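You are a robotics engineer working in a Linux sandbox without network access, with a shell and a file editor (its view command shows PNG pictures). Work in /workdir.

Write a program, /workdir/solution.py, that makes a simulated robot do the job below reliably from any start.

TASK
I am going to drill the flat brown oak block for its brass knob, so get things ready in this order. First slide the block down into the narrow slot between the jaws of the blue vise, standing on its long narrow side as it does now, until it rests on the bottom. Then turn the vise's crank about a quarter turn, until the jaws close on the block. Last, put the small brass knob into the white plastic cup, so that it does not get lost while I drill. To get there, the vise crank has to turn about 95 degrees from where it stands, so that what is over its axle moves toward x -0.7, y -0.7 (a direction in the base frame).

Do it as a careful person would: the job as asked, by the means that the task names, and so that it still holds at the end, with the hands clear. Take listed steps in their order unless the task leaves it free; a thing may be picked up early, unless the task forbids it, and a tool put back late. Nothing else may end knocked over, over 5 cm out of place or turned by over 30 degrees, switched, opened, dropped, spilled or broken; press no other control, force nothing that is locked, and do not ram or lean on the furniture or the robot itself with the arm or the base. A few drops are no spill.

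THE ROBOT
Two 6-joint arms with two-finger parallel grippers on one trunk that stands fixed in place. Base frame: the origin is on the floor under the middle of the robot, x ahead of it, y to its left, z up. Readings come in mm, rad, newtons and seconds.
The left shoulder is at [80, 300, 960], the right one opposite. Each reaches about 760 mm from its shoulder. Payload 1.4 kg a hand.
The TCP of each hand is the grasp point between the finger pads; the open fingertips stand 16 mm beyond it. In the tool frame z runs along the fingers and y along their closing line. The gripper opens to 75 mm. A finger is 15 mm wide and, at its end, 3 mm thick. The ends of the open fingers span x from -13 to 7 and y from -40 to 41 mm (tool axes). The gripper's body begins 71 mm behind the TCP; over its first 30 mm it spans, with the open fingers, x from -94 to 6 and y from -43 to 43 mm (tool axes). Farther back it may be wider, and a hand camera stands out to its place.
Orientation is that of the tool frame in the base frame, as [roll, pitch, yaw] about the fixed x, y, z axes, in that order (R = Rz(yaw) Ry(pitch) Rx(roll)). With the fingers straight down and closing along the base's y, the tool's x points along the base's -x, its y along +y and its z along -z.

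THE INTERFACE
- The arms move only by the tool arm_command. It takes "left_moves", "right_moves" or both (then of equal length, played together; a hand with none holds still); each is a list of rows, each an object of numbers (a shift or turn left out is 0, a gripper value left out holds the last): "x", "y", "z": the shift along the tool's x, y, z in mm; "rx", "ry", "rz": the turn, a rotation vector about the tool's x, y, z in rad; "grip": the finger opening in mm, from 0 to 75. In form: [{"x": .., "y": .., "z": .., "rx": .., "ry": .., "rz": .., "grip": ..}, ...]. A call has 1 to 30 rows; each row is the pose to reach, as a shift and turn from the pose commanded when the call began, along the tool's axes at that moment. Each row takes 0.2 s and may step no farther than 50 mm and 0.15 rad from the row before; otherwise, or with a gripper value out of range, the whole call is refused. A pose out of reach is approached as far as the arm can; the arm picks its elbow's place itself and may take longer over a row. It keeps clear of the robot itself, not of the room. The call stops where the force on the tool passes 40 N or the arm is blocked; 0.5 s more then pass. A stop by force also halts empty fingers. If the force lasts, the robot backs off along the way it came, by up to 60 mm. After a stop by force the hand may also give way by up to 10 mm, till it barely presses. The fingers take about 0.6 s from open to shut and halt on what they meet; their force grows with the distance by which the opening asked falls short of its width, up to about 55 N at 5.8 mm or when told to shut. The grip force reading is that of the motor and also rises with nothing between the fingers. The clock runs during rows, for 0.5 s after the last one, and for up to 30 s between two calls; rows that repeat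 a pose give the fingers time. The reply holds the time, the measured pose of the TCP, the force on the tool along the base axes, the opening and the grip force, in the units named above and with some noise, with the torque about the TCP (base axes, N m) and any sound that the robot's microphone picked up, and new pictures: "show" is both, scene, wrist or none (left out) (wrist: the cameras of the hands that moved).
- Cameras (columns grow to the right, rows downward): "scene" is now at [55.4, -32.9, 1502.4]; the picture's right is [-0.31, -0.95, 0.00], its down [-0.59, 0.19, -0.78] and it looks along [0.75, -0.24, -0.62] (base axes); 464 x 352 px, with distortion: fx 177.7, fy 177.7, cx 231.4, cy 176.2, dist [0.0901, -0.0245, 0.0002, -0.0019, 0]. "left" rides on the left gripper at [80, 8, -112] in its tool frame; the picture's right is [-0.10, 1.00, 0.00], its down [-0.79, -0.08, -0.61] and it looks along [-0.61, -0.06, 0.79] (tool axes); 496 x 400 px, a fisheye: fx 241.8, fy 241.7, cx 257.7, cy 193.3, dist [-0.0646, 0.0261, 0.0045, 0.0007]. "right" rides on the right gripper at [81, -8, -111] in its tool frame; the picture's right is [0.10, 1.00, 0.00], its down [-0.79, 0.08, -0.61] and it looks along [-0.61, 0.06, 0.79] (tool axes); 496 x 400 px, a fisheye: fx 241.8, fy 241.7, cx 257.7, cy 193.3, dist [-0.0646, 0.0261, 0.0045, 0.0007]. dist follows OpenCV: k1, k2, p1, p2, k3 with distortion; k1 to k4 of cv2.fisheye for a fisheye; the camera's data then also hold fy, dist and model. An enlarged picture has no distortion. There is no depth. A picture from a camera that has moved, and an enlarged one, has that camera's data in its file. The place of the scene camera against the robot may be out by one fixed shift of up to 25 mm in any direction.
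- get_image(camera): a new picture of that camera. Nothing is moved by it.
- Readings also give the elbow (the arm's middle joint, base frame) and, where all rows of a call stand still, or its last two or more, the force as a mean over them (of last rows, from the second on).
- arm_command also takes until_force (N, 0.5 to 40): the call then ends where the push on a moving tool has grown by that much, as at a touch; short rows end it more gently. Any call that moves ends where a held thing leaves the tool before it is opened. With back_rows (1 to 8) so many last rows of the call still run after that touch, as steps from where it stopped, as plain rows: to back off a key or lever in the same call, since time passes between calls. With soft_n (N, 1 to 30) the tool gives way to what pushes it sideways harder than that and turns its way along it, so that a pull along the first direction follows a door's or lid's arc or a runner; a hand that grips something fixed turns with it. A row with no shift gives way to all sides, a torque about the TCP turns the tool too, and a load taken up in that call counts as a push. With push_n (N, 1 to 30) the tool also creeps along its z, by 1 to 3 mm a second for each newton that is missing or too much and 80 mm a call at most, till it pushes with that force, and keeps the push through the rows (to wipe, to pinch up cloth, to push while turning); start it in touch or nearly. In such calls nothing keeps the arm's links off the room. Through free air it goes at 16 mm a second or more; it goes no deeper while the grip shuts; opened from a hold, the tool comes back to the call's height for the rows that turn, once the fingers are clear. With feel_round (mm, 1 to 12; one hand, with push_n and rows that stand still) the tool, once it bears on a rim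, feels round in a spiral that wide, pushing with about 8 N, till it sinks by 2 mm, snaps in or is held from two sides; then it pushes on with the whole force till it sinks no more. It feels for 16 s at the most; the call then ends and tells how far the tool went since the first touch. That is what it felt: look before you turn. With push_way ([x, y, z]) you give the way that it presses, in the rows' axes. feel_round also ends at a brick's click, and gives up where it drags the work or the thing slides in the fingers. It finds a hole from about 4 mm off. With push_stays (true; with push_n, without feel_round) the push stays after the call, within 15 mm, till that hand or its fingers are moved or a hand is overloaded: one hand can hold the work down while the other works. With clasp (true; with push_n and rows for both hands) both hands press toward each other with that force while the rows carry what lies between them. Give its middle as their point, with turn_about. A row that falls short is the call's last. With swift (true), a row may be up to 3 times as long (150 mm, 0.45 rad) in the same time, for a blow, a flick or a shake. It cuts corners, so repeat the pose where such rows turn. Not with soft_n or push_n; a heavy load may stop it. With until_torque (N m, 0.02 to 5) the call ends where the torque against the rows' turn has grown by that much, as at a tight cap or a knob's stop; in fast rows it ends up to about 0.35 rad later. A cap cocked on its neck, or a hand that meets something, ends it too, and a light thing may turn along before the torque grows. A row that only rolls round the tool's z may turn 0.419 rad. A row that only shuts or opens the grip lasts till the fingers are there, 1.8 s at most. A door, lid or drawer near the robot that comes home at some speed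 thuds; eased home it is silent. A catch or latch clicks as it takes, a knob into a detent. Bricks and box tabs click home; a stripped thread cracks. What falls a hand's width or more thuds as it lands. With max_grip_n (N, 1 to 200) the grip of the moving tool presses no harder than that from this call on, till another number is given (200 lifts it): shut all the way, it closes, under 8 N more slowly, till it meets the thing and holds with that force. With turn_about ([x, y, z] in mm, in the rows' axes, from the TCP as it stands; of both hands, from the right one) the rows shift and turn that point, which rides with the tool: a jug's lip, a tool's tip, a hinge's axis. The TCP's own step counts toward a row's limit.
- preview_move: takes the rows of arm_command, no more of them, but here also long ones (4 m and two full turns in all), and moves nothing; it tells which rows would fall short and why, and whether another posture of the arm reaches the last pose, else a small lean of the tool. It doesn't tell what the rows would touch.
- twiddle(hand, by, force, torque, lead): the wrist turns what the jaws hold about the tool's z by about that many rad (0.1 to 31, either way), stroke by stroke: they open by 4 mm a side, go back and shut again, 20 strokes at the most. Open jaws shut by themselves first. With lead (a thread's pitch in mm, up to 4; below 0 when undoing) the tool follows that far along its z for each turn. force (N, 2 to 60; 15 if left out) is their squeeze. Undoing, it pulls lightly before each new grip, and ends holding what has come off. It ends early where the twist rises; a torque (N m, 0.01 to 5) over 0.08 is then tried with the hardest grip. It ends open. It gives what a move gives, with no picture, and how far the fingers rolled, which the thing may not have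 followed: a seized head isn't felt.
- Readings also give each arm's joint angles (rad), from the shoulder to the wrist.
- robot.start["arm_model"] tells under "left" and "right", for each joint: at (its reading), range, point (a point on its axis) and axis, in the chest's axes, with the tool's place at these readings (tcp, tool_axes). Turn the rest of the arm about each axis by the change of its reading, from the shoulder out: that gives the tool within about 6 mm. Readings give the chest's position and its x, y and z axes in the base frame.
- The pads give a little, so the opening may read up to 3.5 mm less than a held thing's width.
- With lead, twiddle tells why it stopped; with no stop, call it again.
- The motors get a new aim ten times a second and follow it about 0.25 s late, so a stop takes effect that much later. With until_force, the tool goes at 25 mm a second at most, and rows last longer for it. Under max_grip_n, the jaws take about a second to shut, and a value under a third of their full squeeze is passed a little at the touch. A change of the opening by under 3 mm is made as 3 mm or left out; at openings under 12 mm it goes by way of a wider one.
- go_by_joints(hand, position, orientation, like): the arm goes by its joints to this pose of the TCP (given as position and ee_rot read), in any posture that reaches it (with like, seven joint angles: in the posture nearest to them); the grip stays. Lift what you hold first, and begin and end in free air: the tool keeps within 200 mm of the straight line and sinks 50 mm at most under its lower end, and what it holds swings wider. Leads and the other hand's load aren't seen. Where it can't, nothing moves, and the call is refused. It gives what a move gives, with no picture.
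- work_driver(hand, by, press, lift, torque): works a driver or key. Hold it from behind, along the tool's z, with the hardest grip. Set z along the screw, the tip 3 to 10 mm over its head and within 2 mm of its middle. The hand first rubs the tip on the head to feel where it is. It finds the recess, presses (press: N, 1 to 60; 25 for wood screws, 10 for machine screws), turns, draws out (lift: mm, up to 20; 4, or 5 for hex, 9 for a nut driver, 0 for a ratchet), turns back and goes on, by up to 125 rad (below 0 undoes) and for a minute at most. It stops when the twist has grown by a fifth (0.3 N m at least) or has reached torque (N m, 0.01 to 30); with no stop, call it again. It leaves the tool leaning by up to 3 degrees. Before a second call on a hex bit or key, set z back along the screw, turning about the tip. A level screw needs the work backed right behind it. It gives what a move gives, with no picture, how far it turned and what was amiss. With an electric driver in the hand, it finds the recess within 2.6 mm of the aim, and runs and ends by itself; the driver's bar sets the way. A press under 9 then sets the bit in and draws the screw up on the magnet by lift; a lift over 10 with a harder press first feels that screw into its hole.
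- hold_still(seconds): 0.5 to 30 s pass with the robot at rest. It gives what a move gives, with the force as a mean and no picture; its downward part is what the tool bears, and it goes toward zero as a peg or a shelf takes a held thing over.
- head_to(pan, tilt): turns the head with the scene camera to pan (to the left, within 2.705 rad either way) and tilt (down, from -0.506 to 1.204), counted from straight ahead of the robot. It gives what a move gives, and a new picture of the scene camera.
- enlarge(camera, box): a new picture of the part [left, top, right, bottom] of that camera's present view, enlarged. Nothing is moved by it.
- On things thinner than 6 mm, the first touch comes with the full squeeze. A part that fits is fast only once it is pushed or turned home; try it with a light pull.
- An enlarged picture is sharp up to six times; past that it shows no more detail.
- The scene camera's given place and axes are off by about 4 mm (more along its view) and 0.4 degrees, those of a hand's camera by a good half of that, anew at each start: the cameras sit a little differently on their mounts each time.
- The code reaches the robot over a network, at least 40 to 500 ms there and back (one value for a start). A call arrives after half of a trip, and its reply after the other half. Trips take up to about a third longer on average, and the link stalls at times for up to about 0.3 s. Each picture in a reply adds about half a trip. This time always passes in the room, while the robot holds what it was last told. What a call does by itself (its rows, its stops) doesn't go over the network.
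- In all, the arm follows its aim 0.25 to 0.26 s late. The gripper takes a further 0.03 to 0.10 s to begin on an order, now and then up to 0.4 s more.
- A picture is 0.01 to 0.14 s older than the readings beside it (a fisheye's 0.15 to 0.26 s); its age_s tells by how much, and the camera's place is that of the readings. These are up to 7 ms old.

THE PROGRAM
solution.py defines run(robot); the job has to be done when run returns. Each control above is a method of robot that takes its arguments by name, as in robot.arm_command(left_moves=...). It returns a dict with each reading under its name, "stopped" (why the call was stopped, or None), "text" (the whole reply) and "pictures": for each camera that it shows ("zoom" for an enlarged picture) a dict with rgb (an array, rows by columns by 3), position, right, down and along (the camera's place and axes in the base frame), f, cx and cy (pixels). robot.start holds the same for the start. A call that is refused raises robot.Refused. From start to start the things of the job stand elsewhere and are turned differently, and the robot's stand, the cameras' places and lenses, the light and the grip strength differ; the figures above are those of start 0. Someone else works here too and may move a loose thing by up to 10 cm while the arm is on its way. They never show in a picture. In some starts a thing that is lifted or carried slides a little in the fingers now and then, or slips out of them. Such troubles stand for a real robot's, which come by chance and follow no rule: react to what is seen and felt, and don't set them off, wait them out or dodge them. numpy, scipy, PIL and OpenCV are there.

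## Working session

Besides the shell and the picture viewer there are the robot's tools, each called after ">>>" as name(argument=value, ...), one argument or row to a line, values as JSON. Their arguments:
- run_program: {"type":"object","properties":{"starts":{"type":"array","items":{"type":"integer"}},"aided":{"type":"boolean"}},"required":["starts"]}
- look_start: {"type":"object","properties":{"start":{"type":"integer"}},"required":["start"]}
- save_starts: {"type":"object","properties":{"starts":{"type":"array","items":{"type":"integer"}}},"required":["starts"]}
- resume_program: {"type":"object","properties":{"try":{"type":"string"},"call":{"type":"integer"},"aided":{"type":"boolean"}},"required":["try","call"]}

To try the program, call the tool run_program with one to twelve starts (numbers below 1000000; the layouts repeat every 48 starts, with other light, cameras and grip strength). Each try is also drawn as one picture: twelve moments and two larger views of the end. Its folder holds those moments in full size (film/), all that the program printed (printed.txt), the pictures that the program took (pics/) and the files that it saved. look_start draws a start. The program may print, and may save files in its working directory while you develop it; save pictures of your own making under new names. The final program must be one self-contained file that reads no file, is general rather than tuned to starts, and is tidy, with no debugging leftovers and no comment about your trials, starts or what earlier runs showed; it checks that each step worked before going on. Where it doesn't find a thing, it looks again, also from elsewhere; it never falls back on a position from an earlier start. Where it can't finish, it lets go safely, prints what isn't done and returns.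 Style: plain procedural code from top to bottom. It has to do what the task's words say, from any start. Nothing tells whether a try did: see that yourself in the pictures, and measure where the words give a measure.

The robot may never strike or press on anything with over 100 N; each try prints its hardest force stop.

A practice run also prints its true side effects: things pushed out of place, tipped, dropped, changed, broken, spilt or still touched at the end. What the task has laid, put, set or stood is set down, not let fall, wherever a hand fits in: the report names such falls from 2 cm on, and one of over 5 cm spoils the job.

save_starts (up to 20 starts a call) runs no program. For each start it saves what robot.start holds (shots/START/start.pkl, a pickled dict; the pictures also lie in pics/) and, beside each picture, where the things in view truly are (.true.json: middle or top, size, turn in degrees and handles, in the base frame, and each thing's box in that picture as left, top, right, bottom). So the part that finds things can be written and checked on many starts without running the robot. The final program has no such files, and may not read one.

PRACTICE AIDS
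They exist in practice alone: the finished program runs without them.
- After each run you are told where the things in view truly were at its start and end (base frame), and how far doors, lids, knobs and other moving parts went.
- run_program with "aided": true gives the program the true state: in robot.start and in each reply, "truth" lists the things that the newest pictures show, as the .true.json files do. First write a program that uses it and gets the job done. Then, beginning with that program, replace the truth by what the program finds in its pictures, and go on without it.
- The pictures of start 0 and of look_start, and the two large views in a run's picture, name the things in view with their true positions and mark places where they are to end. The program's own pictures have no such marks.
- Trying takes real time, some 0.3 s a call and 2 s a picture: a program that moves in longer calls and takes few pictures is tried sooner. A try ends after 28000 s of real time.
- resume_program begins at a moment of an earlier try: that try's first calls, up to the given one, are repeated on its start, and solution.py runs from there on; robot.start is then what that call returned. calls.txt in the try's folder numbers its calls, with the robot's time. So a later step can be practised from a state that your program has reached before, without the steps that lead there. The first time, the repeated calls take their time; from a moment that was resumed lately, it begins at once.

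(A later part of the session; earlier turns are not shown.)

```bash
cd /workdir; cat src/a_geom.py src/e_arm.py
```

```text
"""Stand the oak block in the vise, turn the crank, put the brass knob into the cup.

Lengths are in mm and angles in rad. A pose is a 4 x 4 matrix.
"""
import itertools

import cv2
import numpy as np
from scipy.ndimage import gaussian_filter1d
from scipy.spatial import ConvexHull
from scipy.spatial.transform import Rotation

X, Y, Z = np.eye(3)
inv = np.linalg.inv
norm = np.linalg.norm
rad = np.radians


class Trouble(Exception):
    """A step did not go as planned."""


class Collision(Trouble):
    """The robot stopped a move because the hand met something."""


class OutOfReach(Trouble):
    """A plan has to be made anew, now that the hand's error is known."""


# ---------------------------------------------------------------- geometry

def shift(x, y=0.0, z=0.0):
    pose = np.eye(4)
    pose[:3, 3] = x if np.ndim(x) else (x, y, z)
    return pose


def turn(vector):
    pose = np.eye(4)
    pose[:3, :3] = cv2.Rodrigues(np.array(vector, float))[0]
    return pose


def turn_of(pose):
    return Rotation.from_matrix(pose[:3, :3]).as_rotvec()


def apply(pose, points):
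    return np.asarray(points, float) @ pose[:3, :3].T + pose[:3, 3]


def turned(pose, vector, point=(0, 0, 0)):
    """The pose turned about one of its own points, by a turn that is given in the outer axes."""
    pivot = apply(pose, point)
    return shift(pivot) @ turn(vector) @ shift(-pivot) @ pose


def heading(vector):
    return np.arctan2(vector[1], vector[0])


def wrap(angle, period=2 * np.pi):
    return (angle + period / 2) % period - period / 2


def between(start, end, share):
    pose = turn(share * turn_of(end @ inv(start))) @ start
    pose[:3, 3] = start[:3, 3] + share * (end[:3, 3] - start[:3, 3])
    return pose


def tool(yaw, pitch):
    """Fingers that close level and lean from straight down by pitch toward the heading yaw."""
    return turn(yaw * Z) @ turn((np.pi - pitch) * Y)



# ---------------------------------------------------------------- the arms

SIDE = {"left": 1, "right": -1}
JOINT_LOW = np.array([-2.57, -1.52, 0.25, -1.52, 0.1, -2.04])
JOINT_HIGH = np.array([3.0, 2.04, 3.04, 1.52, 3.04, 2.04])
COMMAND_LOW, COMMAND_HIGH = JOINT_LOW + (0.02, 0.02, 0.11, 0.02, 0.02, 0.02), JOINT_HIGH - 0.02
JOINT_FRICTION = np.array([2.5, 8, 7, 4.5, 3.5, 2.5]) / 1000
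JOINT_STIFFNESS = np.array([80, 80, 80, 10, 10, 10])
WRIST = np.array([-44, 0, -166.3])
UPPER_ARM, FOREARM = 264, 252.3

# For each arm: error is how far the hand truly lies from its reading (a shift, and a turn about the wrist);
# lag is how far each joint rests from its command apart from friction; way is the side friction holds it on.
# command is the pose last commanded; adrift is set where the robot has cut a command short.
arms = {hand: dict(error=np.zeros(6), lag=np.zeros(6), way=np.zeros(6), held=None, adrift=False) for hand in SIDE}


def chain(hand, q):
    """The places of elbow, end of the forearm and wrist, and the tool's pose, at these joint angles."""
    side = SIDE[hand]
    plane = shift(60, 300 * side, 960) @ turn(-side * q[0] * Z)
    slopes = np.array([np.pi / 2 - q[1], 1.811 - q[1] - q[2], np.pi / 2 - q[1] - q[2] - q[3]])
    links = np.c_[np.cos(slopes), np.zeros(3), np.sin(slopes)] * [[UPPER_ARM], [FOREARM], [74]]
    places = 20 * X + np.cumsum(links, axis=0)
    wrist = turn(-(slopes[2] + np.pi / 2) * Y) @ turn(side * (q[4] - np.pi / 2) * X) @ turn(side * q[5] * Z)
    return apply(plane, places), plane @ shift(places[2]) @ wrist @ turn(np.pi * Y) @ shift(-WRIST)


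def read_joints(hand, pose):
    """The joint angles at which the tool reads this pose, and how much reach is left there in mm."""
    side = SIDE[hand]
    wrist = apply(pose, WRIST) - (60, 300 * side, 960)
    local = turn(-heading(wrist) * Z) @ pose
    slope, swing = np.arctan2(local[2, 2], local[0, 2]), np.arcsin(np.clip(local[1, 2], -1, 1))
    roll = heading((turn(-swing * X) @ turn((slope + np.pi / 2) * Y) @ local @ turn(np.pi * Y))[:3, 0])
    out, up = np.hypot(*wrist[:2]) - 20 - 74 * np.cos(slope), wrist[2] - 74 * np.sin(slope)
    bend = np.arccos(np.clip((out ** 2 + up ** 2 - UPPER_ARM ** 2 - FOREARM ** 2) / (2 * UPPER_ARM * FOREARM), -1, 1))
    lean = np.pi / 2 - np.arctan2(up, out) - np.arctan2(FOREARM * np.sin(bend), UPPER_ARM + FOREARM * np.cos(bend))
    elbow = bend + 1.811 - np.pi / 2
    q = np.array([-side * heading(wrist), lean, elbow, wrap(np.pi / 2 - lean - elbow - slope),
                  np.pi / 2 + side * swing, side * roll])
    room = np.delete(np.minimum(q - JOINT_LOW, JOINT_HIGH - q), 2).min()
    return q, min(UPPER_ARM + FOREARM - np.hypot(out, up), 150 * room)


def from_shoulder(pose):
    """The heading from the right shoulder to a pose."""
    return heading(pose[:3, 3] - (60, -300, 0))


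def with_error(pose, error):
    return shift(error[:3]) @ turned(pose, error[3:], WRIST)


def joints_for(hand, pose):
    """Like read_joints, for the pose that the tool is truly to have."""
    return read_joints(hand, with_error(pose, -arms[hand]["error"]))


def tool_at(hand, q):
    return with_error(chain(hand, q)[1], arms[hand]["error"])


def tool_pose(hand):
    return tool_at(hand, arms[hand]["q"])


def note(reply):
    for hand, arm in arms.items():
        rotation = Rotation.from_euler("xyz", reply[hand + "_ee_rot"])
        arm["read"] = shift(reply[hand + "_position"]) @ turn(rotation.as_rotvec())
        arm["q"] = np.delete(reply[hand + "_joint angles"], 2)
        arm["opening"] = reply[hand + "_gripper_width"]
        arm["force"] = np.array(reply[hand + "_contact_force"])
    return reply


def forget_held(hand):
    name, seat = arms[hand]["held"]
    arms[hand]["held"], world[name] = None, tool_pose(hand) @ seat
    return name


def row_of(step):
    return dict(zip(("x", "y", "z", "rx", "ry", "rz"), np.r_[step[:3, 3], turn_of(step)].tolist()))


def force_lag(hand, q, point, force):
    """How far the joints have to be commanded ahead for a point of the tool to exert a force."""
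    here = apply(chain(hand, q)[1], point)
    levers = np.array([apply(chain(hand, q + 1e-4 * axis)[1], point) - here for axis in np.eye(6)]) / 1e-4
    return levers @ force / 1000 / JOINT_STIFFNESS


def send(robot, hand, commands, **options):
    """Command joint angles one after another. Raises Collision if the robot stops on the way."""
    arm = arms[hand]
    poses = [arm["command"]]
    for q in commands:
        start, end = poses[-1], chain(hand, q)[1]
        rows = int(max(norm((end - start)[:3, 3]) / 45, norm(turn_of(inv(start) @ end)) / 0.14)) + 1
        poses += [between(start, end, (row + 1) / rows) for row in range(rows)]
    for first in range(1, len(poses), 30):
        batch = poses[first:first + 30]
        rows = [row_of(inv(arm["command"]) @ pose) for pose in batch]
        reply = note(robot.arm_command(**{hand + "_moves": rows}, **options))
        stopped = reply["stopped"]
        arm["command"] = arm["read"] if stopped else batch[-1]
        arm["adrift"] = not stopped and (arm["adrift"] or "out of reach" in reply["text"])
        if stopped:
            arm["lag"], arm["way"] = np.zeros(6), np.zeros(6)
        if arm["held"] and (arm["opening"] < 8 or "left the tool" in (stopped or "")):
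            raise Trouble(f"the {forget_held(hand)} has slipped out of the fingers")
        if stopped:
            raise Collision(stopped)


def follow(robot, hand, path, free=True, **options):
    """Move through joint angles, commanding ahead for load and friction. In free air the lag is learnt anew."""
    arm = arms[hand]
    commands = []
    for step, q in zip(np.diff([arm["q"]] + list(path), axis=0), path):
        arm["way"] = np.clip(arm["way"] + step / 0.003, -1, 1)
        commands.append(np.clip(q + arm["lag"] + JOINT_FRICTION * arm["way"], COMMAND_LOW, COMMAND_HIGH))
    send(robot, hand, commands, **options)
    if free:
        arm["lag"] = np.clip(commands[-1] - arm["q"] - JOINT_FRICTION * arm["way"], -0.1, 0.1)


def move(robot, hand, goal, step=25, within=3.0, tries=2, free=True, **options):
    """Take the tool straight to a pose, and correct until it reads within so many mm of it."""
    for _ in range(tries):
        start = tool_pose(hand)
        rows = int(max(norm((goal - start)[:3, 3]), 250 * norm(turn_of(inv(start) @ goal))) / step) + 1
        path = [joints_for(hand, between(start, goal, (row + 1) / rows)) for row in range(rows)]
        if path[-1][1] < -6:
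            raise OutOfReach("a pose is out of the arm's reach")
        follow(robot, hand, [q for q, _ in path], free, **options)
        miss = inv(goal) @ tool_pose(hand)
        if max(norm(miss[:3, 3]), 80 * norm(turn_of(miss))) < within:
            break


def set_grip(robot, hand, opening, **options):
    arm = arms[hand]
    if note(robot.arm_command(**{hand + "_moves": [{"grip": float(opening)}]}, **options))["stopped"]:
        arm["command"] = arm["read"]
    return arm["opening"]


def open_fingers(robot, hand, opening):
    for _ in range(4):
        if set_grip(robot, hand, opening) > opening - 4:
            return
    raise Trouble("the fingers do not open")


# ---------------------------------------------------------------- keeping clear

def hand_balls(hand, opening):
    """Balls (x, y, z, radius) that enclose fingers, gripper and camera."""
    finger = [(-3, 1, 10, 7), (-5, 3, -4, 11), (-7, 6, -24, 13), (-26, 6, -24, 13),
              (-8, 9, -48, 15), (-42, 9, -44, 15), (-76, 9, -54, 16)]
    balls = [(x, side * (opening / 2 + y), z, r) for x, y, z, r in finger for side in (-1, 1)]
    balls += [(x, y, -82, 19) for x in (-11, -44, -77) for y in (-42, 0, 42)]
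    balls += [(-44, 0, -130, 42), (-44, 0, -170, 45), (-95, 0, -125, 24), (20, 0, -125, 12), (50, 0, -125, 12)]
    return np.array(balls + [(84, 8 * SIDE[hand], -119, 19)], float)


def obstacles(apart=(), bench=True):
    """Boxes (inverse pose, low corner, high corner) round the furniture and the things that are known."""
    top = BENCH_IN_VISE
    fixed = [((-61, -55, 7), (61, 55, JAW_TOP)), ((-69, -34, -58), (134, 34, 29)),
             ((0, -72, top), (156, 72, top + 18)), ((-173, -11, -39), (-60, 11, -17))]
    if bench:
        fixed += [((BENCH_EDGE, -1200, top - 42), (700, 120, top)), ((-15, -1200, -900), (700, 120, top)),
                  ((-130, 135, -900), (700, 700, top + 15))]
    boxes = [(inv(world["vise"]), low, high) for low, high in fixed]
    loose = {"crank": [((-224, -11, 64), (-158, 11, 86)), ((-170, -6, 0), (-157, 6, 70))],
             "block": [(-BLOCK_HALF, BLOCK_HALF)], "knob": [((-15, -15, -14), (15, 15, 14))],
             "cup": [((-42, -24, -50), (42, 24, 50)), ((-24, -42, -50), (24, 42, 50)), ((-34, -34, -50), (34, 34, 50))]}
    boxes += [(inv(world[name]), low, high) for name in loose if name in world and name not in apart
              for low, high in loose[name]]
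    return [np.array(part, float) for part in zip(*boxes)]


def gap(points, boxes):
    """Each point's distance from the nearest box, below zero inside one."""
    poses, low, high = boxes
    local = points @ poses[:, :3, :3].transpose(0, 2, 1) + poses[:, None, :3, 3]
    beyond = np.maximum(low[:, None] - local, local - high[:, None])
    return (norm(np.maximum(beyond, 0), axis=2) + np.minimum(beyond.max(axis=2), 0)).min(axis=0)


def clearance(hand, q, boxes, opening=75, fingers=True):
    """How far hand and forearm stay from the boxes at these joint angles."""
    places, pose = chain(hand, q)
    balls = hand_balls(hand, opening)[0 if fingers else 14:]
    links = np.vstack([np.linspace(places[0], places[1], 4), places[1:].mean(axis=0)]) + arms[hand]["error"][:3]
    points = np.vstack([apply(with_error(pose, arms[hand]["error"]), balls[:, :3]), links])
    return (gap(points, boxes) - np.r_[balls[:, 3], np.full(len(links), 45)]).min()


def leeway(hand, poses, boxes, **hand_state):
    """The least of clearance and spare reach over some poses."""
    least = np.inf
    for pose in poses:
        q, spare = joints_for(hand, pose)
        least = min(least, spare if spare < 0 else min(spare, clearance(hand, q, boxes, **hand_state)))
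    return least


def go_by_joints(robot, hand, q):
    """Command joint angles outright, which also makes the commanded pose known again."""
    arm, pose = arms[hand], chain(hand, np.clip(q, COMMAND_LOW, COMMAND_HIGH))[1]
    angles = Rotation.from_matrix(pose[:3, :3]).as_euler("xyz")
    reply = note(robot.go_by_joints(hand=hand, position=pose[:3, 3].tolist(), orientation=angles.tolist(),
                                    like=np.insert(q, 2, 0).tolist()))
    arm.update(command=arm["read"] if reply["stopped"] else pose, lag=np.zeros(6), way=np.zeros(6), adrift=False)


def travel(robot, hand, goal):
    """Go to joint angles by a way that is raised, or swings round first or last, as it takes to pass well clear."""
    if arms[hand]["adrift"]:
        go_by_joints(robot, hand, arms[hand]["q"])
    start, boxes = arms[hand]["q"], obstacles()
    swing = (goal - start) * (1, 0, 0, 0, 0, 0)
    ways = []
    for rise, (first, last) in itertools.product((0, 0.08, 0.16, 0.26, 0.38), ((0, 0), (1, 0), (0, 1))):
        lift = np.array([0, -rise, 0, rise, 0, 0])
        stops = [start, start + lift, start + lift + first * swing, goal + lift - last * swing, goal + lift, goal]
        path = np.vstack([np.linspace(a, b, int(np.abs((b - a) * (1.5, 1.3, 1, 0.7, 0.7, 0.6)).max() / 0.075) + 2)[1:]
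                          for a, b in zip(stops, stops[1:]) if np.any(a != b)])
        room = np.array([clearance(hand, q, boxes) for q in path])
        if room.min() >= min(clearance(hand, start, boxes), room[-1], 15) - 5:
            lack = np.maximum(45 - room, 0)
            ways.append((-lack.max() - 0.1 * lack.sum() - 10 * rise - 8 * (first + last), path))
    if not ways:
        raise Trouble("the arm has no clear way")
    follow(robot, hand, best_of(ways)[1])
    if arms[hand]["adrift"]:
        go_by_joints(robot, hand, goal)


def park_pose(hand):
    return shift(230, 520 * SIDE[hand], 1050) @ tool(0.9 * SIDE[hand], 0.3)


def is_parked(hand):
    return norm((arms[hand]["read"] - park_pose(hand))[:3, 3]) < 60


def park(robot, hand):
    if not is_parked(hand):
        travel(robot, hand, read_joints(hand, park_pose(hand))[0])


def withdraw(robot, hand, rise, back):
    """Take the hand up, then back along its fingers, and park it."""
    start = tool_pose(hand)
    raised = shift(rise * Z) @ start @ shift(0, 0, -0.3 * rise)
    poses = [between(start, raised, share) for share in (0.25, 0.5, 0.75, 1)]
    poses += [raised @ shift(0, 0, -share * back) for share in (0.15, 0.35, 0.65, 1)]
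    follow(robot, hand, [joints_for(hand, pose)[0] for pose in poses])
    park(robot, hand)


def raise_and_park_both(robot):
    if is_parked("left") and is_parked("right"):
        return
    rises = {hand + "_moves": [row_of(shift(arm["read"][2, :3] * rise)) for rise in (40, 80, 120, 150)]
             for hand, arm in arms.items()}
    robot.arm_command(**rises)
    for hand in arms:
        go_by_joints(robot, hand, read_joints(hand, park_pose(hand))[0])


# ---------------------------------------------------------------- looking with a hand's camera

BENCH_TOP = [box(COVER, (BENCH_EDGE, -1000, BENCH_IN_VISE - 40), (600, 110, BENCH_IN_VISE - 1))]


def sight(robot, hand, name, first=False, overhead=False):
    """Fit a thing and the vise in the hand's picture, and with overhead in the head camera's too.

    This corrects the hand's error and the thing's pose, or how it sits in the hand if it is held.
    Returns whether the thing was seen about where it was expected; if not, nothing is changed.
    """
    arm = arms[hand]
    carried, seat = arm["held"] or (None, None)
    views = [view_of(robot.get_image(camera=hand)["pictures"][hand])]
    mount, read = inv(arm["read"]) @ views[0]["pose"], chain(hand, arm["q"])[1]
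    if overhead:
        views.append(close_up(robot, [tool_pose(hand)[:3, 3], world["vise"][:3, 3] + 30 * Z], 75))
    others = [key for key in ("block", "knob", "cup") if key != name and (key in world or key == carried)]
    shapes = [SHAPES[name], VISE, hand_shape(arm["opening"]), BENCH_TOP] + [covering(SHAPES[key]) for key in others]

    def layout(x):
        pose = with_error(read, arm["error"] + x[:6])
        if name == carried:
            thing = pose @ turn(x[9:]) @ seat @ shift(x[6:9])
        elif name == "crank":
            thing = shift(x[6:9]) @ world[name] @ turn(x[9] * X)
        else:
            thing = shift(x[6:9]) @ turned(world[name], x[9] * Z * has_heading(name, world[name]))
        rest = [pose @ seat if key == carried else world[key] for key in others]
        return [pose @ mount] + [view["pose"] for view in views[1:]], [thing, world["vise"], pose, world["vise"]] + rest

    def in_hand(x):
        thing, _, pose, *_ = layout(x)[1]
        return inv(pose) @ thing

    spread = [14, 14, 14, 0.05, 0.05, 0.05] if first else [4, 4, 4, 0.015, 0.015, 0.015]
    if name == carried:
        spread += [12, 1.5, 6, 0.05, 0.2, 0.05] if first else [4, 1.5, 4, 0.025, 0.08, 0.025]
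    else:
        spread += [0.7, 0.7, 0.7, 0.08 if first else 0.03] if name == "crank" else [3, 3, 1.5, 0.03]
    x, support = fit(views, shapes, layout, spread, blurs=(8, 4) if first else (5,))
    cameras, poses = layout(x)
    vise_shows = np.sum(outline(views[0], shapes, inv(cameras[0]) @ np.array(poses))["body"] == 1) > 30
    thing, vise = max(support[0, 0], support[:, 0].mean()), support[0, 1]
    least = 0.7 if first and not vise_shows else 0.6 if name == carried or (first and name != "crank") else 0.52
    if thing < least or (vise_shows and vise < 0.4):
        return False
    if name != carried and arm["error"].any() and norm((in_hand(x) - in_hand(0 * x))[:3, 3]) > 30:
        return False
    arm["error"] = arm["error"] + x[:6]
    if name == carried:
        arm["held"] = name, in_hand(x)
    else:
        world[name] = poses[0]
    return True


def must_see(robot, hand, name, first=False, overhead=False):
    if not (sight(robot, hand, name, first, overhead) or sight(robot, hand, name, True, overhead)):
        raise Trouble(f"the {name} is not where it was")


def close_in(robot, hand, name, poses, opening):
    """Bring the open hand through three poses that are given from a thing, and look at the thing from each."""
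    far, near, last = poses
    set_grip(robot, hand, opening)
    travel(robot, hand, joints_for(hand, world[name] @ far)[0])
    planned = joints_for(hand, world[name] @ last)[1]
    must_see(robot, hand, name, first=True)
    if joints_for(hand, world[name] @ last)[1] < min(4, planned - 8):
        raise OutOfReach(f"the {name} is farther off than it seemed")
    move(robot, hand, world[name] @ near)
    must_see(robot, hand, name)
    for _ in range(3):
        move(robot, hand, world[name] @ last, step=12, within=1.5, tries=3)
        must_see(robot, hand, name)
        miss = norm((inv(world[name] @ last) @ tool_pose(hand))[:3, 3])
        if miss < 2.2:
            break
    if miss > 8:
        raise Trouble(f"the hand does not get to the {name}")


def eye_over_bench(robot, swing):
    """Hold the right hand high over the bench. Returns its camera's view, placed by the vise if that shows."""
    toward = from_shoulder(world["vise"] @ shift(120, -280)) + swing
    pose = shift(60, -300, bench_height() + 200) @ turn(toward * Z) @ shift(380) @ tool(-swing, 0.45)
    travel(robot, "right", joints_for("right", pose)[0])
    view = view_of(robot.get_image(camera="right")["pictures"]["right"])

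    def correction(x):
        return with_error(arms["right"]["read"], x) @ inv(arms["right"]["read"])

    x, support = fit([view], [VISE], lambda x: ([correction(x) @ view["pose"]], [world["vise"]]), [14] * 3 + [0.05] * 3)
    x = x if support[0, 0] > 0.4 else arms["right"]["error"]
    return dict(view, pose=correction(x) @ view["pose"], correction=correction(x), hand="right")


def find_on_bench(robot, name):
    """Look for a loose thing with the head, again more closely, and then with the hand from two sides."""
    if search_bench(robot, name) or search_bench(robot, name, parts=3):
        return
    found = any(search_bench(robot, name, eye_over_bench(robot, swing), parts=3) for swing in (-0.3, 0.3))
    park(robot, "right")
    if not found:
        raise Trouble(f"the {name} is not to be seen")
```

```bash
cd /workdir; cat src/z_run.py src/b_shapes.py; cat hooks.py e31.py t31.py build.sh lg.sh sumrun.sh
```

```text
# ---------------------------------------------------------------- the job

def put_back(robot):
    """Set the held thing down where it was taken from."""
    place, here = arms[holder()]["resting_place"], held_pose()
    near = norm((here - place)[:2, 3]) < 40 or here[2, 3] < place[2, 3] + 35
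    height = place[2, 3] + 20 if near else in_slot(0, JAW_TOP + 14)[2, 3]
    for pose in (here, place):
        goals = [shift((height - pose[2, 3]) * Z - back * world["vise"][:3, 1]) @ pose for back in range(0, 100, 5)]
        carry(robot, next((goal for goal in goals if spare_reach(goal) > 0), goals[0]), step=15, tries=1)
    set_down(robot, place)
    let_go(robot)


def clear_hands(robot, keep):
    """Back out of the work and park. The hand sets down what it holds unless that is the thing to keep."""
    for hand, arm in arms.items():
        if arm["held"] and arm["held"][0] != keep:
            put_back(robot)
        if not is_parked(hand):
            if not arm["held"]:
                open_fingers(robot, hand, max(arm["opening"], 50))
            withdraw(robot, hand, 40 if hand == "right" and abs(arm["read"][2, 1]) < 0.7 else 0, 70)


def recover(robot, keep):
    for _ in range(3):
        try:
            return clear_hands(robot, keep)
        except (Trouble, robot.Refused) as trouble:
            print("While clearing the hands:", trouble)


def persist(robot, step, patience):
    """Repeat a step until it reports success. Each go uses up patience: more for trouble, most for a collision."""
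    while patience > 0:
        try:
            if step(robot):
                return True
            patience -= 1
        except (Trouble, robot.Refused) as trouble:
            print("Trouble:", trouble)
            patience -= 6 if isinstance(trouble, Collision) else 2
            if "vise" in world:
                recover(robot, keep="knob" if patience > 0 else None)
            if not isinstance(trouble, OutOfReach):
                for arm in arms.values():
                    arm["error"] = np.zeros(6)
    return False


def survey(robot):
    raise_and_park_both(robot)
    find_vise(robot)
    world["crank goal"] = look_at_crank(robot) + CRANK_TURN
    return True


def run(robot):
    note(robot.start)
    for arm in arms.values():
        arm["command"] = arm["read"]
    steps = [("the block is not in the vise", block_into_vise, 16),
             ("the crank is not turned", lambda robot: turn_crank(robot, world["crank goal"]), 8),
             ("the knob is not in the cup", knob_into_cup, 12)]
    if persist(robot, survey, 6):
        while steps and persist(robot, *steps[0][1:]):
            steps.pop(0)
    undone = [complaint for complaint, _, _ in steps]
    if not undone and not block_is_in_slot(robot):
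        undone = ["the block is no longer in the vise"]
    print("Not done: " + ", ".join(undone) + "." if undone else "Done.")

# ---------------------------------------------------------------- shapes

BLUE, OAK, BRASS, WHITE, BLACK, PLAIN, COVER = range(7)


def solid(look, corners):
    """A convex piece of a shape. PLAIN has no colour of its own; COVER only hides what is behind it."""
    planes = ConvexHull(corners).equations
    return look, np.array(corners, float), planes[np.unique(planes.round(4), axis=0, return_index=True)[1]]


def box(look, low, high, radius=0.0, rounded=True):
    """A box whose edges are rounded, or else chamfered, with this radius."""
    bulge = np.array([d for d in itertools.product((0, 1, 2), repeat=3) if max(d) == 2]) if rounded else np.eye(3)
    bulge = radius * bulge / norm(bulge, axis=1)[:, None]
    middle, half = np.add(high, low) / 2, np.subtract(high, low) / 2 - radius
    signs = itertools.product((-1, 1), repeat=3)
    return solid(look, np.unique(np.vstack([middle + sign * (half + bulge) for sign in signs]), axis=0))


def rod(look, rings, pose=np.eye(4)):
    """A round piece about the z axis of pose, from pairs of height and radius."""
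    angles = np.linspace(0, 2 * np.pi, 28, endpoint=False)
    return solid(look, apply(pose, [(r * np.cos(a), r * np.sin(a), z) for z, r in rings for a in angles]))


def covering(shape):
    return [(COVER, corners, planes) for _, corners, planes in shape]


def hand_shape(opening):
    shape = [box(COVER, (-96, -75, -170), (12, 75, -55))]
    for side in (-1, 1):
        inner = opening / 2 - 2
        shape.append(solid(COVER, [(x, side * (inner + y), z) for z, top, thick in ((19, -16, 8), (-57, -97, 30))
                                   for x in (top, 10) for y in (0, thick)]))
    return shape


# The vise's frame: origin in the middle of the slot's floor, x along the spindle away from the crank, z up.
AXLE = shift(0, 0, -28)
CRANK_RADIUS = 75
BENCH_IN_VISE = -78
BENCH_EDGE = -28
JAW_TOP = 62
VISE = [box(BLUE, (-60.5, -54.7, 7), (-27, 54.7, 61.5), 8), box(BLUE, (27, -54.7, 7), (60.5, 54.7, 61.5), 8),
        box(BLUE, (-68.4, -29.7, -57.6), (-26.5, 29.7, 12), 10), box(BLUE, (27, -34.2, -75), (132.5, 34.2, 21), 9),
        box(BLUE, (2, -71, -78), (155, 71, -67), 4, rounded=False),
        box(PLAIN, (-27, -54.7, 34), (-21, 54.7, 61.3)), box(PLAIN, (21, -54.7, 34), (27, 54.7, 61.3)),
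        box(PLAIN, (60, -29, 22), (133, 29, 28)), box(PLAIN, (-40, -19, -45), (30, 19, 0)),
        rod(PLAIN, [(-172, 10.8), (-68, 10.8)], AXLE @ turn(np.pi / 2 * Y))]
CRANK = [rod(BLACK, [(-223, 10.6), (-160, 10.6)], shift(0, 0, CRANK_RADIUS) @ turn(np.pi / 2 * Y)),
         rod(PLAIN, [(0, 6), (68, 6)], shift(-163.5))]
BLOCK_HALF = np.array([50, 15, 37.5])
BLOCK = [box(OAK, -BLOCK_HALF, BLOCK_HALF, 1.8, rounded=False)]
KNOB = [rod(BRASS, [(-13.5, 14.3), (-10, 15.7), (-4.2, 15.7), (1.5, 6.5)]), rod(BRASS, [(1.5, 6.5), (7.5, 6.5)]),
        rod(BRASS, [(7.5, 6.5), (12.5, 9.8), (13.5, 9.8)])]
CUP = [rod(WHITE, [(-50, 36), (50, 42.2)])]


# ---- DEV HOOKS
import time as _time, traceback as _tb
np.set_printoptions(suppress=True,precision=1,linewidth=200)
TR={}; NOW=[0]; NC=[0]; LAST={}
class Spy:
    def __init__(s,r): s.r=r; s.start=r.start; s.Refused=r.Refused; s.take(r.start)
    def take(s,x):
        t=x.get('truth')
        if t:
            for y in (t.get('things',t) if isinstance(t,dict) else t): TR[y['name']]=dict(y,t=x.get('t',NOW[0]))
        NOW[0]=x.get('t',NOW[0])
        if 'out of reach' in x.get('text',''): P('OOR',[l for l in x['text'].split('\n') if 'out of reach' in l][0][:5]+x['text'].split('as far as the arm can:')[1].split('\n')[0][-110:])
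        if x.get('stopped'): P('STOP',x['stopped'][:110])
        return x
    def __getattr__(s,k):
        def f(**a): NC[0]+=1; return s.take(getattr(s.r,k)(**a))
        return f
LOG=[]
def P(*a):
    LOG.append('%5.1f c%d '%(NOW[0],NC[0])+' '.join(str(x) for x in a)); open('log.txt','a').write(LOG[-1]+'\n')
def tv():
    t=TR['vise jaws']; v=np.array(t['top'],float)
    for c in [(731.3,-66.4),(731.3,4.3),(695.9,-31.1),(766.6,39.6)]:
        if norm(v[:2]-c)<2: v[:2]=c
    return shift(v)@turn(rad(t['yaw']+90)*Z)
KEY={'block':'oak block','knob':'cabinet knob','cup':'oil measuring cup'}
def belief(name):
    h=holder() and arms[holder()]['held']; p=held_pose() if h and h[0]==name else world.get(name)
    if p is None: return '-'
    q=inv(world['vise'])@p
    if name=='crank': return 'angle %.1f'%np.degrees(turn_of(q)[0])+(' true %s jaw %s'%(TR['vise crank']['now'],TR.get('vise jaw',{}).get('now')) if 'vise crank' in TR else '')
    s='%s'%q[:3,3]+(' yaw %.1f tilt %.1f'%(np.degrees(wrap(heading(q[:3,0])-np.pi/2,np.pi)),np.degrees(np.arccos(min(1,abs(q[2,2]))))) if name=='block' else '')
    t=TR.get(KEY[name])
    if t and 'vise jaws' in TR:
        s+=' | true %s'%apply(inv(tv()),t['centre'])+(' yaw %.0f tilt %.0f'%(np.degrees(wrap(rad(t['yaw'])-heading(tv()[:3,1]),np.pi)),t.get('tilt',0)) if name=='block' else '')+(' old' if NOW[0]-t['t']>1.5 else '')
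    return s
def draw(v,shapes,poses,cam):
    im=np.asarray(v['rgb'])[:,:,::-1].copy(); m=outline(v,shapes,inv(cam)@np.array(poses),5)
    if len(m['body']):
        o,g=edge_offsets(v,m,2.5)
        for u,k in zip(m['pixel'],g&(abs(o)<2)): cv2.circle(im,(int(round(u[0]*4)),int(round(u[1]*4))),4,(0,255,0) if k else (0,0,255),-1,cv2.LINE_AA,2)
    return im
_fit=fit
def fit(views,shapes,layout,*a,**k):
    x,s=_fit(views,shapes,layout,*a,**k); LAST.update(lay0=layout(0*x),views=views,shapes=shapes,lay=layout(x),x=x,s=s); return x,s
def snap(tag):
    for i,(v,c) in enumerate(zip(LAST['views'],LAST['lay'][0])): cv2.imwrite('o%03d_%s%d.png'%(NC[0],tag,i),draw(v,LAST['shapes'],LAST['lay'][1],c))
def hook(name,after=None,before=None):
    if name not in globals(): return
    g=globals()[name]
    def f(*a,**k):
        if before: before(*a,**k)
        try: r=g(*a,**k)
        except Trouble as e:
            if not getattr(e,'told',0): P('TROUBLE in',name,str(e)[:80]); e.told=1
            raise
        if after: after(r,*a,**k)
        return r
    globals()[name]=f
def _sight(r,robot,hand,name,*a,**k):
    e=arms[hand]['error']; P('sight' if r else 'NOSIGHT',name,'sup',' '.join('%.2f'%x for x in LAST['s'][:,:2].ravel()),'d',LAST['x'][:3],'S%.0f'%norm((inv(LAST['lay'][1][2])@LAST['lay'][1][0]-inv(LAST['lay0'][1][2])@LAST['lay0'][1][0])[:3,3]),'err',e[:3],np.degrees(e[3:]),belief(name),'KNOB '+belief('knob') if name=='cup' else ''); snap(name)
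def _move(r,robot,hand,goal,**k):
    m=tool_pose(hand); P('  move',apply(inv(world['vise']),goal[:3,3]).round(),'miss',inv(world['vise'])[:3,:3]@(m-goal)[:3,3],'%.1f'%np.degrees(norm(turn_of(inv(m)@goal))),'lag',(1000*arms[hand]['lag']).round(),'F',arms[hand]['force'].round())
hook('sight',_sight); hook('move',_move)
_send=send
def send(robot,hand,commands,**k):
    q0=arms[hand]['q']; lag=arms[hand]['lag']; _send(robot,hand,commands,**k)
    open('fol.txt','a').write(' '.join('%.4f'%x for x in np.r_[NC[0],SIDE[hand],len(commands),bool(arms[hand]['held']),q0,commands[-1],arms[hand]['q'],arms[hand]['way'],lag])+'\n')
hook('search_bench',lambda r,robot,name,*a,**k:P('find',name,r,belief(name)))
hook('block_is_in_slot',lambda r,robot:P('inslot',r,'%.2f'%LAST['s'][0,0],belief('block')))
hook('push_block',None,lambda robot,p:P('PUSH',(inv(world['vise'])@p[3])[:3,3],(inv(world['vise'])@p[-1])[:3,3]))
hook('set_grip',lambda r,robot,hand,o,**k:P('grip',o,'->',r))
_follow=follow
def follow(robot,hand,path,*a,**k):
    LAST['path']=path; return _follow(robot,hand,path,*a,**k)
def _tr(r,robot,hand,q):
    b=obstacles(); c=[clearance(hand,x,b) for x in LAST['path']]; P('travel',hand,len(c),'room %.0f %.0f %.0f'%(c[0],min(c),c[-1]))
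hook('travel',_tr)
hook('turning_place',lambda r,h,e,g:P(h,'plan askew %.0f pitch %.0f back %.0f to'%(np.degrees(heading(g[:3,2])),np.degrees(np.arccos(-g[2,2])),-g[0,3]),(inv(world['vise'])@r)[:3,3]))
hook('look_at_crank',lambda r,robot:P('crank',belief('crank')))
hook('wind',lambda r,robot,goal:P('wound read %.1f'%np.degrees(hand_angle()),belief('crank')))
hook('take_knob')
GT=[0]
def _g(r,robot,*a): GT[0]=NOW[0]
hook('grasp',_g)
def _fg(hand):
    if arms[hand]['opening']<33 and not(arms[hand]['opening']>31):
        n=arms[hand]['held'][0]; P('SLIP',n,'%.1f s after grip'%(NOW[0]-GT[0]),belief(n)); print(LOG[-1][:130])
hook('forget_held',None,_fg)
hook('let_go',lambda r,*a,**k:P('released'))
for _n in ('take_block','slide_into_slot','block_into_vise','survey','turn_crank','knob_into_cup','turn_block','lower_into_cup','clear_hands'): hook(_n)
_run=run
def run(robot):
    robot=Spy(robot)
    try: _run(robot)
    except Exception: P(_tb.format_exc()[-900:]); print('CRASH',LOG[-1][-150:].replace('\n',' '))
    P('end'); print('t %.0f calls %d'%(NOW[0],NC[0]),'; '.join(l.replace('stopped in ','').replace('the force on the tool passed its limit at','')[:75] for l in LOG if 'STOP' in l)[:300])
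hook('way_to_vise',lambda r,s:P('WAY',(inv(world['vise'])@s)[:3,3],'->',(inv(world['vise'])@r[1])[:3,3]))
def raise_and_park_both(robot):
    for h in arms: go_by_joints(robot,h,read_joints(h,park_pose(h))[0])
from lib import *
stands=[(731.3,-66.4,-45),(695.9,-31.1,-45),(731.3,4.3,-45),(766.6,39.6,-45),(564,270,0),(614,220,0),(614,270,0)]
def pose(short,h,psi):
    L=np.clip(105-short,0,100); return in_slot(short,h,-(50-L/2)*np.sin(psi),psi), 42-30*np.cos(psi)-L*np.sin(psi)
for x,y,a in stands:
    world['vise']=shift(x,y,958)@turn(rad(a)*Z); g=slot_grip(); print((x,y),'pitch %.0f'%np.degrees(np.arccos(-g[2,2])))
    for h in (72,14,0):
        row=[]
        for short in (8,20,35,50,65,80):
            for psi in rad(np.arange(0,40)):
                p,play=pose(short,h,psi)
                if read_joints('right',p@g)[1]>4: break
            row.append('%d: %2.0f° play %3.0f (s0 %3.0f)'%(short,np.degrees(psi),play,read_joints('right',pose(short,h,0)[0]@g)[1]))
        print('   h%2d'%h,' | '.join(row))
#!/bin/bash
cd /workdir; cat src/[a-z]_*.py > solution.py; [ "$1" = final ] || cat hooks.py $1 >> solution.py; python3 -m py_compile solution.py && wc -l solution.py
#!/bin/bash
# lg.sh run_start fromcall tocall [grep]
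awk -v a=$2 -v b=$3 '{c=substr($2,2)+0} $2 ~ /^c[0-9]/ && c>=a && c<=b' runs/$1/log.txt | sed 's/  */ /g; s/\[ /[/g; s/\. / /g; s/\.\]/]/g; s/ lag \[[^]]*\]//; s/ err \[[^]]*\] \[[^]]*\]//' | grep -E "${4:-.}" | cut -c1-170
#!/bin/bash
for d in /workdir/runs/$1_*; do echo "== ${d##*_} $(cat $d/res.txt 2>/dev/null)"; grep -E "OOR|STOP|TROUBLE|NOSIGHT|SLIP" $d/log.txt | grep -v " c1 " | sed 's/stopped in //; s/the force on the tool passed its limit at//' | cut -c1-120 | head -${2:-6}; done
```

```bash
cd /workdir; ls runs | tail -50; ls runs/060_start47; cat runs/060_start47/printed.txt | head -40
```

```text
053_start118
054_start118
055_start102
055_start103
055_start105
055_start106
055_start108
055_start109
055_start110
055_start111
056_start102
057_start112
057_start113
057_start114
057_start115
057_start116
057_start117
057_start119
057_start120
058_start121
058_start122
058_start123
058_start124
058_start125
058_start127
058_start128
058_start129
058_start130
058_start131
059_start118
059_start119
059_start129
059_start15
059_start4
059_start63
059_start70
059_start83
060_start36
060_start37
060_start38
060_start39
060_start40
060_start41
060_start42
060_start43
060_start44
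060_start45
060_start46
060_start47
067_start39
calls.txt
film
film.png
pics
printed.txt
solution.py
Trouble: a pose is out of the arm's reach
Trouble: a pose is out of the arm's reach
Trouble: a pose is out of the arm's reach
Trouble: a pose is out of the arm's reach
Trouble: a pose is out of the arm's reach
Trouble: a pose is out of the arm's reach
Trouble: a pose is out of the arm's reach
Trouble: a pose is out of the arm's reach
Not done: the block is not in the vise, the crank is not turned, the knob is not in the cup.
```

```bash
cd /workdir; python3 t31.py; cat lib.py | head -40; ls shots | wc -l; cat lay.py | head -30
```

```text
(731.3, -66.4) pitch 88
   h72 8:  0° play  12 (s0  45) | 20:  0° play  12 (s0  54) | 35:  0° play  12 (s0  65) | 50:  0° play  12 (s0  75) | 65:  0° play  12 (s0  86) | 80:  0° play  12 (s0  96)
   h14 8:  0° play  12 (s0  66) | 20:  0° play  12 (s0  75) | 35:  0° play  12 (s0  86) | 50:  0° play  12 (s0  97) | 65:  0° play  12 (s0 108) | 80:  0° play  12 (s0 112)
   h 0 8:  0° play  12 (s0  70) | 20:  0° play  12 (s0  79) | 35:  0° play  12 (s0  90) | 50:  0° play  12 (s0 101) | 65:  0° play  12 (s0 112) | 80:  0° play  12 (s0 112)
(695.9, -31.1) pitch 88
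   h72 8:  0° play  12 (s0  70) | 20:  0° play  12 (s0  80) | 35:  0° play  12 (s0  91) | 50:  0° play  12 (s0 102) | 65:  0° play  12 (s0 113) | 80:  0° play  12 (s0 123)
   h14 8:  0° play  12 (s0  92) | 20:  0° play  12 (s0 102) | 35:  0° play  12 (s0 114) | 50:  0° play  12 (s0 125) | 65:  0° play  12 (s0 128) | 80:  0° play  12 (s0 125)
   h 0 8:  0° play  12 (s0  96) | 20:  0° play  12 (s0 106) | 35:  0° play  12 (s0 118) | 50:  0° play  12 (s0 130) | 65:  0° play  12 (s0 128) | 80:  0° play  12 (s0 125)
(731.3, 4.3) pitch 88
   h72 8:  0° play  12 (s0  31) | 20:  0° play  12 (s0  41) | 35:  0° play  12 (s0  53) | 50:  0° play  12 (s0  64) | 65:  0° play  12 (s0  76) | 80:  0° play  12 (s0  87)
   h14 8:  0° play  12 (s0  51) | 20:  0° play  12 (s0  61) | 35:  0° play  12 (s0  73) | 50:  0° play  12 (s0  86) | 65:  0° play  12 (s0  98) | 80:  0° play  12 (s0 110)
   h 0 8:  0° play  12 (s0  55) | 20:  0° play  12 (s0  65) | 35:  0° play  12 (s0  77) | 50:  0° play  12 (s0  90) | 65:  0° play  12 (s0 102) | 80:  0° play  12 (s0 114)
(766.6, 39.6) pitch 92
   h72 8:  4° play   5 (s0  -1) | 20:  0° play  12 (s0   9) | 35:  0° play  12 (s0  21) | 50:  0° play  12 (s0  34) | 65:  0° play  12 (s0  46) | 80:  0° play  12 (s0  58)
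   h14 8:  0° play  12 (s0  15) | 20:  0° play  12 (s0  26) | 35:  0° play  12 (s0  39) | 50:  0° play  12 (s0  52) | 65:  0° play  12 (s0  64) | 80:  0° play  12 (s0  77)
   h 0 8:  0° play  12 (s0  18) | 20:  0° play  12 (s0  29) | 35:  0° play  12 (s0  42) | 50:  0° play  12 (s0  55) | 65:  0° play  12 (s0  68) | 80:  0° play  12 (s0  80)
(564, 270) pitch 96
   h72 8: 11° play  -6 (s0 -25) | 20:  8° play   0 (s0 -19) | 35:  5° play   6 (s0 -11) | 50:  3° play   9 (s0  -3) | 65:  0° play  12 (s0   4) | 80:  0° play  12 (s0  11)
   h14 8:  6° play   2 (s0 -12) | 20:  3° play   8 (s0  -5) | 35:  1° play  11 (s0   3) | 50:  0° play  12 (s0  11) | 65:  0° play  12 (s0  18) | 80:  0° play  12 (s0  25)
   h 0 8:  5° play   4 (s0 -10) | 20:  3° play   8 (s0  -3) | 35:  0° play  12 (s0   5) | 50:  0° play  12 (s0  13) | 65:  0° play  12 (s0  21) | 80:  0° play  12 (s0  28)
(614, 220) pitch 96
   h72 8: 17° play -15 (s0 -41) | 20: 14° play  -8 (s0 -35) | 35: 11° play  -1 (s0 -29) | 50:  8° play   5 (s0 -23) | 65:  6° play   8 (s0 -17) | 80:  4° play  10 (s0 -11)
   h14 8: 11° play  -6 (s0 -28) | 20:  9° play  -1 (s0 -23) | 35:  6° play   5 (s0 -16) | 50:  4° play   8 (s0 -10) | 65:  3° play  10 (s0  -4) | 80:  1° play  12 (s0   2)
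   h 0 8: 10° play  -4 (s0 -26) | 20:  8° play   0 (s0 -21) | 35:  6° play   5 (s0 -14) | 50:  4° play   8 (s0  -8) | 65:  2° play  11 (s0  -2) | 80:  1° play  12 (s0   4)
(614, 270) pitch 96
   h72 8: 33° play -36 (s0 -65) | 20: 26° play -22 (s0 -59) | 35: 20° play -10 (s0 -52) | 50: 16° play  -2 (s0 -45) | 65: 13° play   4 (s0 -38) | 80: 10° play   8 (s0 -31)
   h14 8: 23° play -24 (s0 -53) | 20: 19° play -14 (s0 -47) | 35: 15° play  -5 (s0 -39) | 50: 11° play   2 (s0 -32) | 65:  9° play   6 (s0 -25) | 80:  6° play  10 (s0 -18)
   h 0 8: 22° play -22 (s0 -51) | 20: 18° play -13 (s0 -45) | 35: 14° play  -4 (s0 -37) | 50: 11° play   2 (s0 -30) | 65:  8° play   7 (s0 -23) | 80:  6° play  10 (s0 -16)
import glob,json,time,sys
exec(''.join(open(f).read() for f in sorted(glob.glob('/workdir/src/[a-z]_*.py'))))
def load(f):
    c=json.load(open(f.replace('.png','.json')))
    c['rgb']=cv2.imread(f)[:,:,::-1].copy(); return view_of(c)
def draw(v,shapes,poses,cam=None,sc=1,im=None,col=None):
    if im is None: im=cv2.resize(np.asarray(v['rgb'])[:,:,::-1],None,fx=sc,fy=sc,interpolation=cv2.INTER_CUBIC)
    m=outline(v,shapes,inv(v['pose'] if cam is None else cam)@np.array(poses),4/sc**.5)
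    if len(m['body']):
      o,g=edge_offsets(v,m,2)
      for u,k in zip(m['pixel'],g&(abs(o)<1.8)): cv2.circle(im,(int(round(((u[0]+.5)*sc-.5)*4)),int(round(((u[1]+.5)*sc-.5)*4))),4,col or ((0,255,0) if k else (0,0,255)),-1,cv2.LINE_AA,2)
    return im
def tile(ims,cols):
    H=max(i.shape[0] for i in ims); W=max(i.shape[1] for i in ims)
    M=np.zeros((H*((len(ims)+cols-1)//cols),W*min(cols,len(ims)),3),np.uint8)
    for k,i in enumerate(ims): M[k//cols*H:k//cols*H+i.shape[0],k%cols*W:k%cols*W+i.shape[1]]=i
    return M
def tvise(T):
    v=np.array(T['vise jaws']['top'],float)
    for c in [(731.3,-66.4),(731.3,4.3),(695.9,-31.1),(766.6,39.6),(564,270)]:
        if norm(v[:2]-c)<2: v[:2]=c
    return shift(v)@turn(rad(T['vise jaws']['yaw']+90)*Z)
np.set_printoptions(suppress=True,precision=1,linewidth=170)
142
import json,numpy as np
def things(s):
    T={}
    for c in ['scene','left','right']:
        for t in json.load(open(f'shots/{s}/pics/000_{c}.true.json'))['things']: T.setdefault(t['name'],t)
    return T
def vise(T):
    v=np.array(T['vise jaws']['top']); y=np.radians(T['vise jaws']['yaw']+90); n=np.array([np.cos(y),np.sin(y),0]); return v,n,np.cross([0,0,1],n)
if __name__=='__main__':
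  for s in range(36):
    T=things(s)
    if 'vise jaws' not in T: print(s,list(T)); continue
    v,n,a=vise(T); f=lambda k:'(%4d,%4d)'%((T[k]['centre']-v)@n,(T[k]['centre']-v)@a) if k in T else '    -     '
    b=T.get('oak block'); ny=np.degrees(np.arctan2(n[1],n[0]))
    az=lambda k:'%4d/%3d'%(np.hypot(T[k]['centre'][0]-60,T[k]['centre'][1]+300),np.degrees(np.arctan2(T[k]['centre'][1]+300,T[k]['centre'][0]-60))) if k in T else '   -    '
    print('%2d'%s,v[:2].astype(int),'blk',f('oak block'),az('oak block'),'yaw %4d rel n %4d'%((b['yaw']+90)%180-90,(b['yaw']-ny+90)%180-90) if b else '','knob',f('cabinet knob'),az('cabinet knob'),'cup',f('oil measuring cup'),az('oil measuring cup'),' '.join(k[:6]+f(k).replace(' ','') for k in T if k[:4] not in('vise','oak ','cabi','oil ','rag ') and 'centre' in T[k] and T[k]['centre'][2]>870))
```

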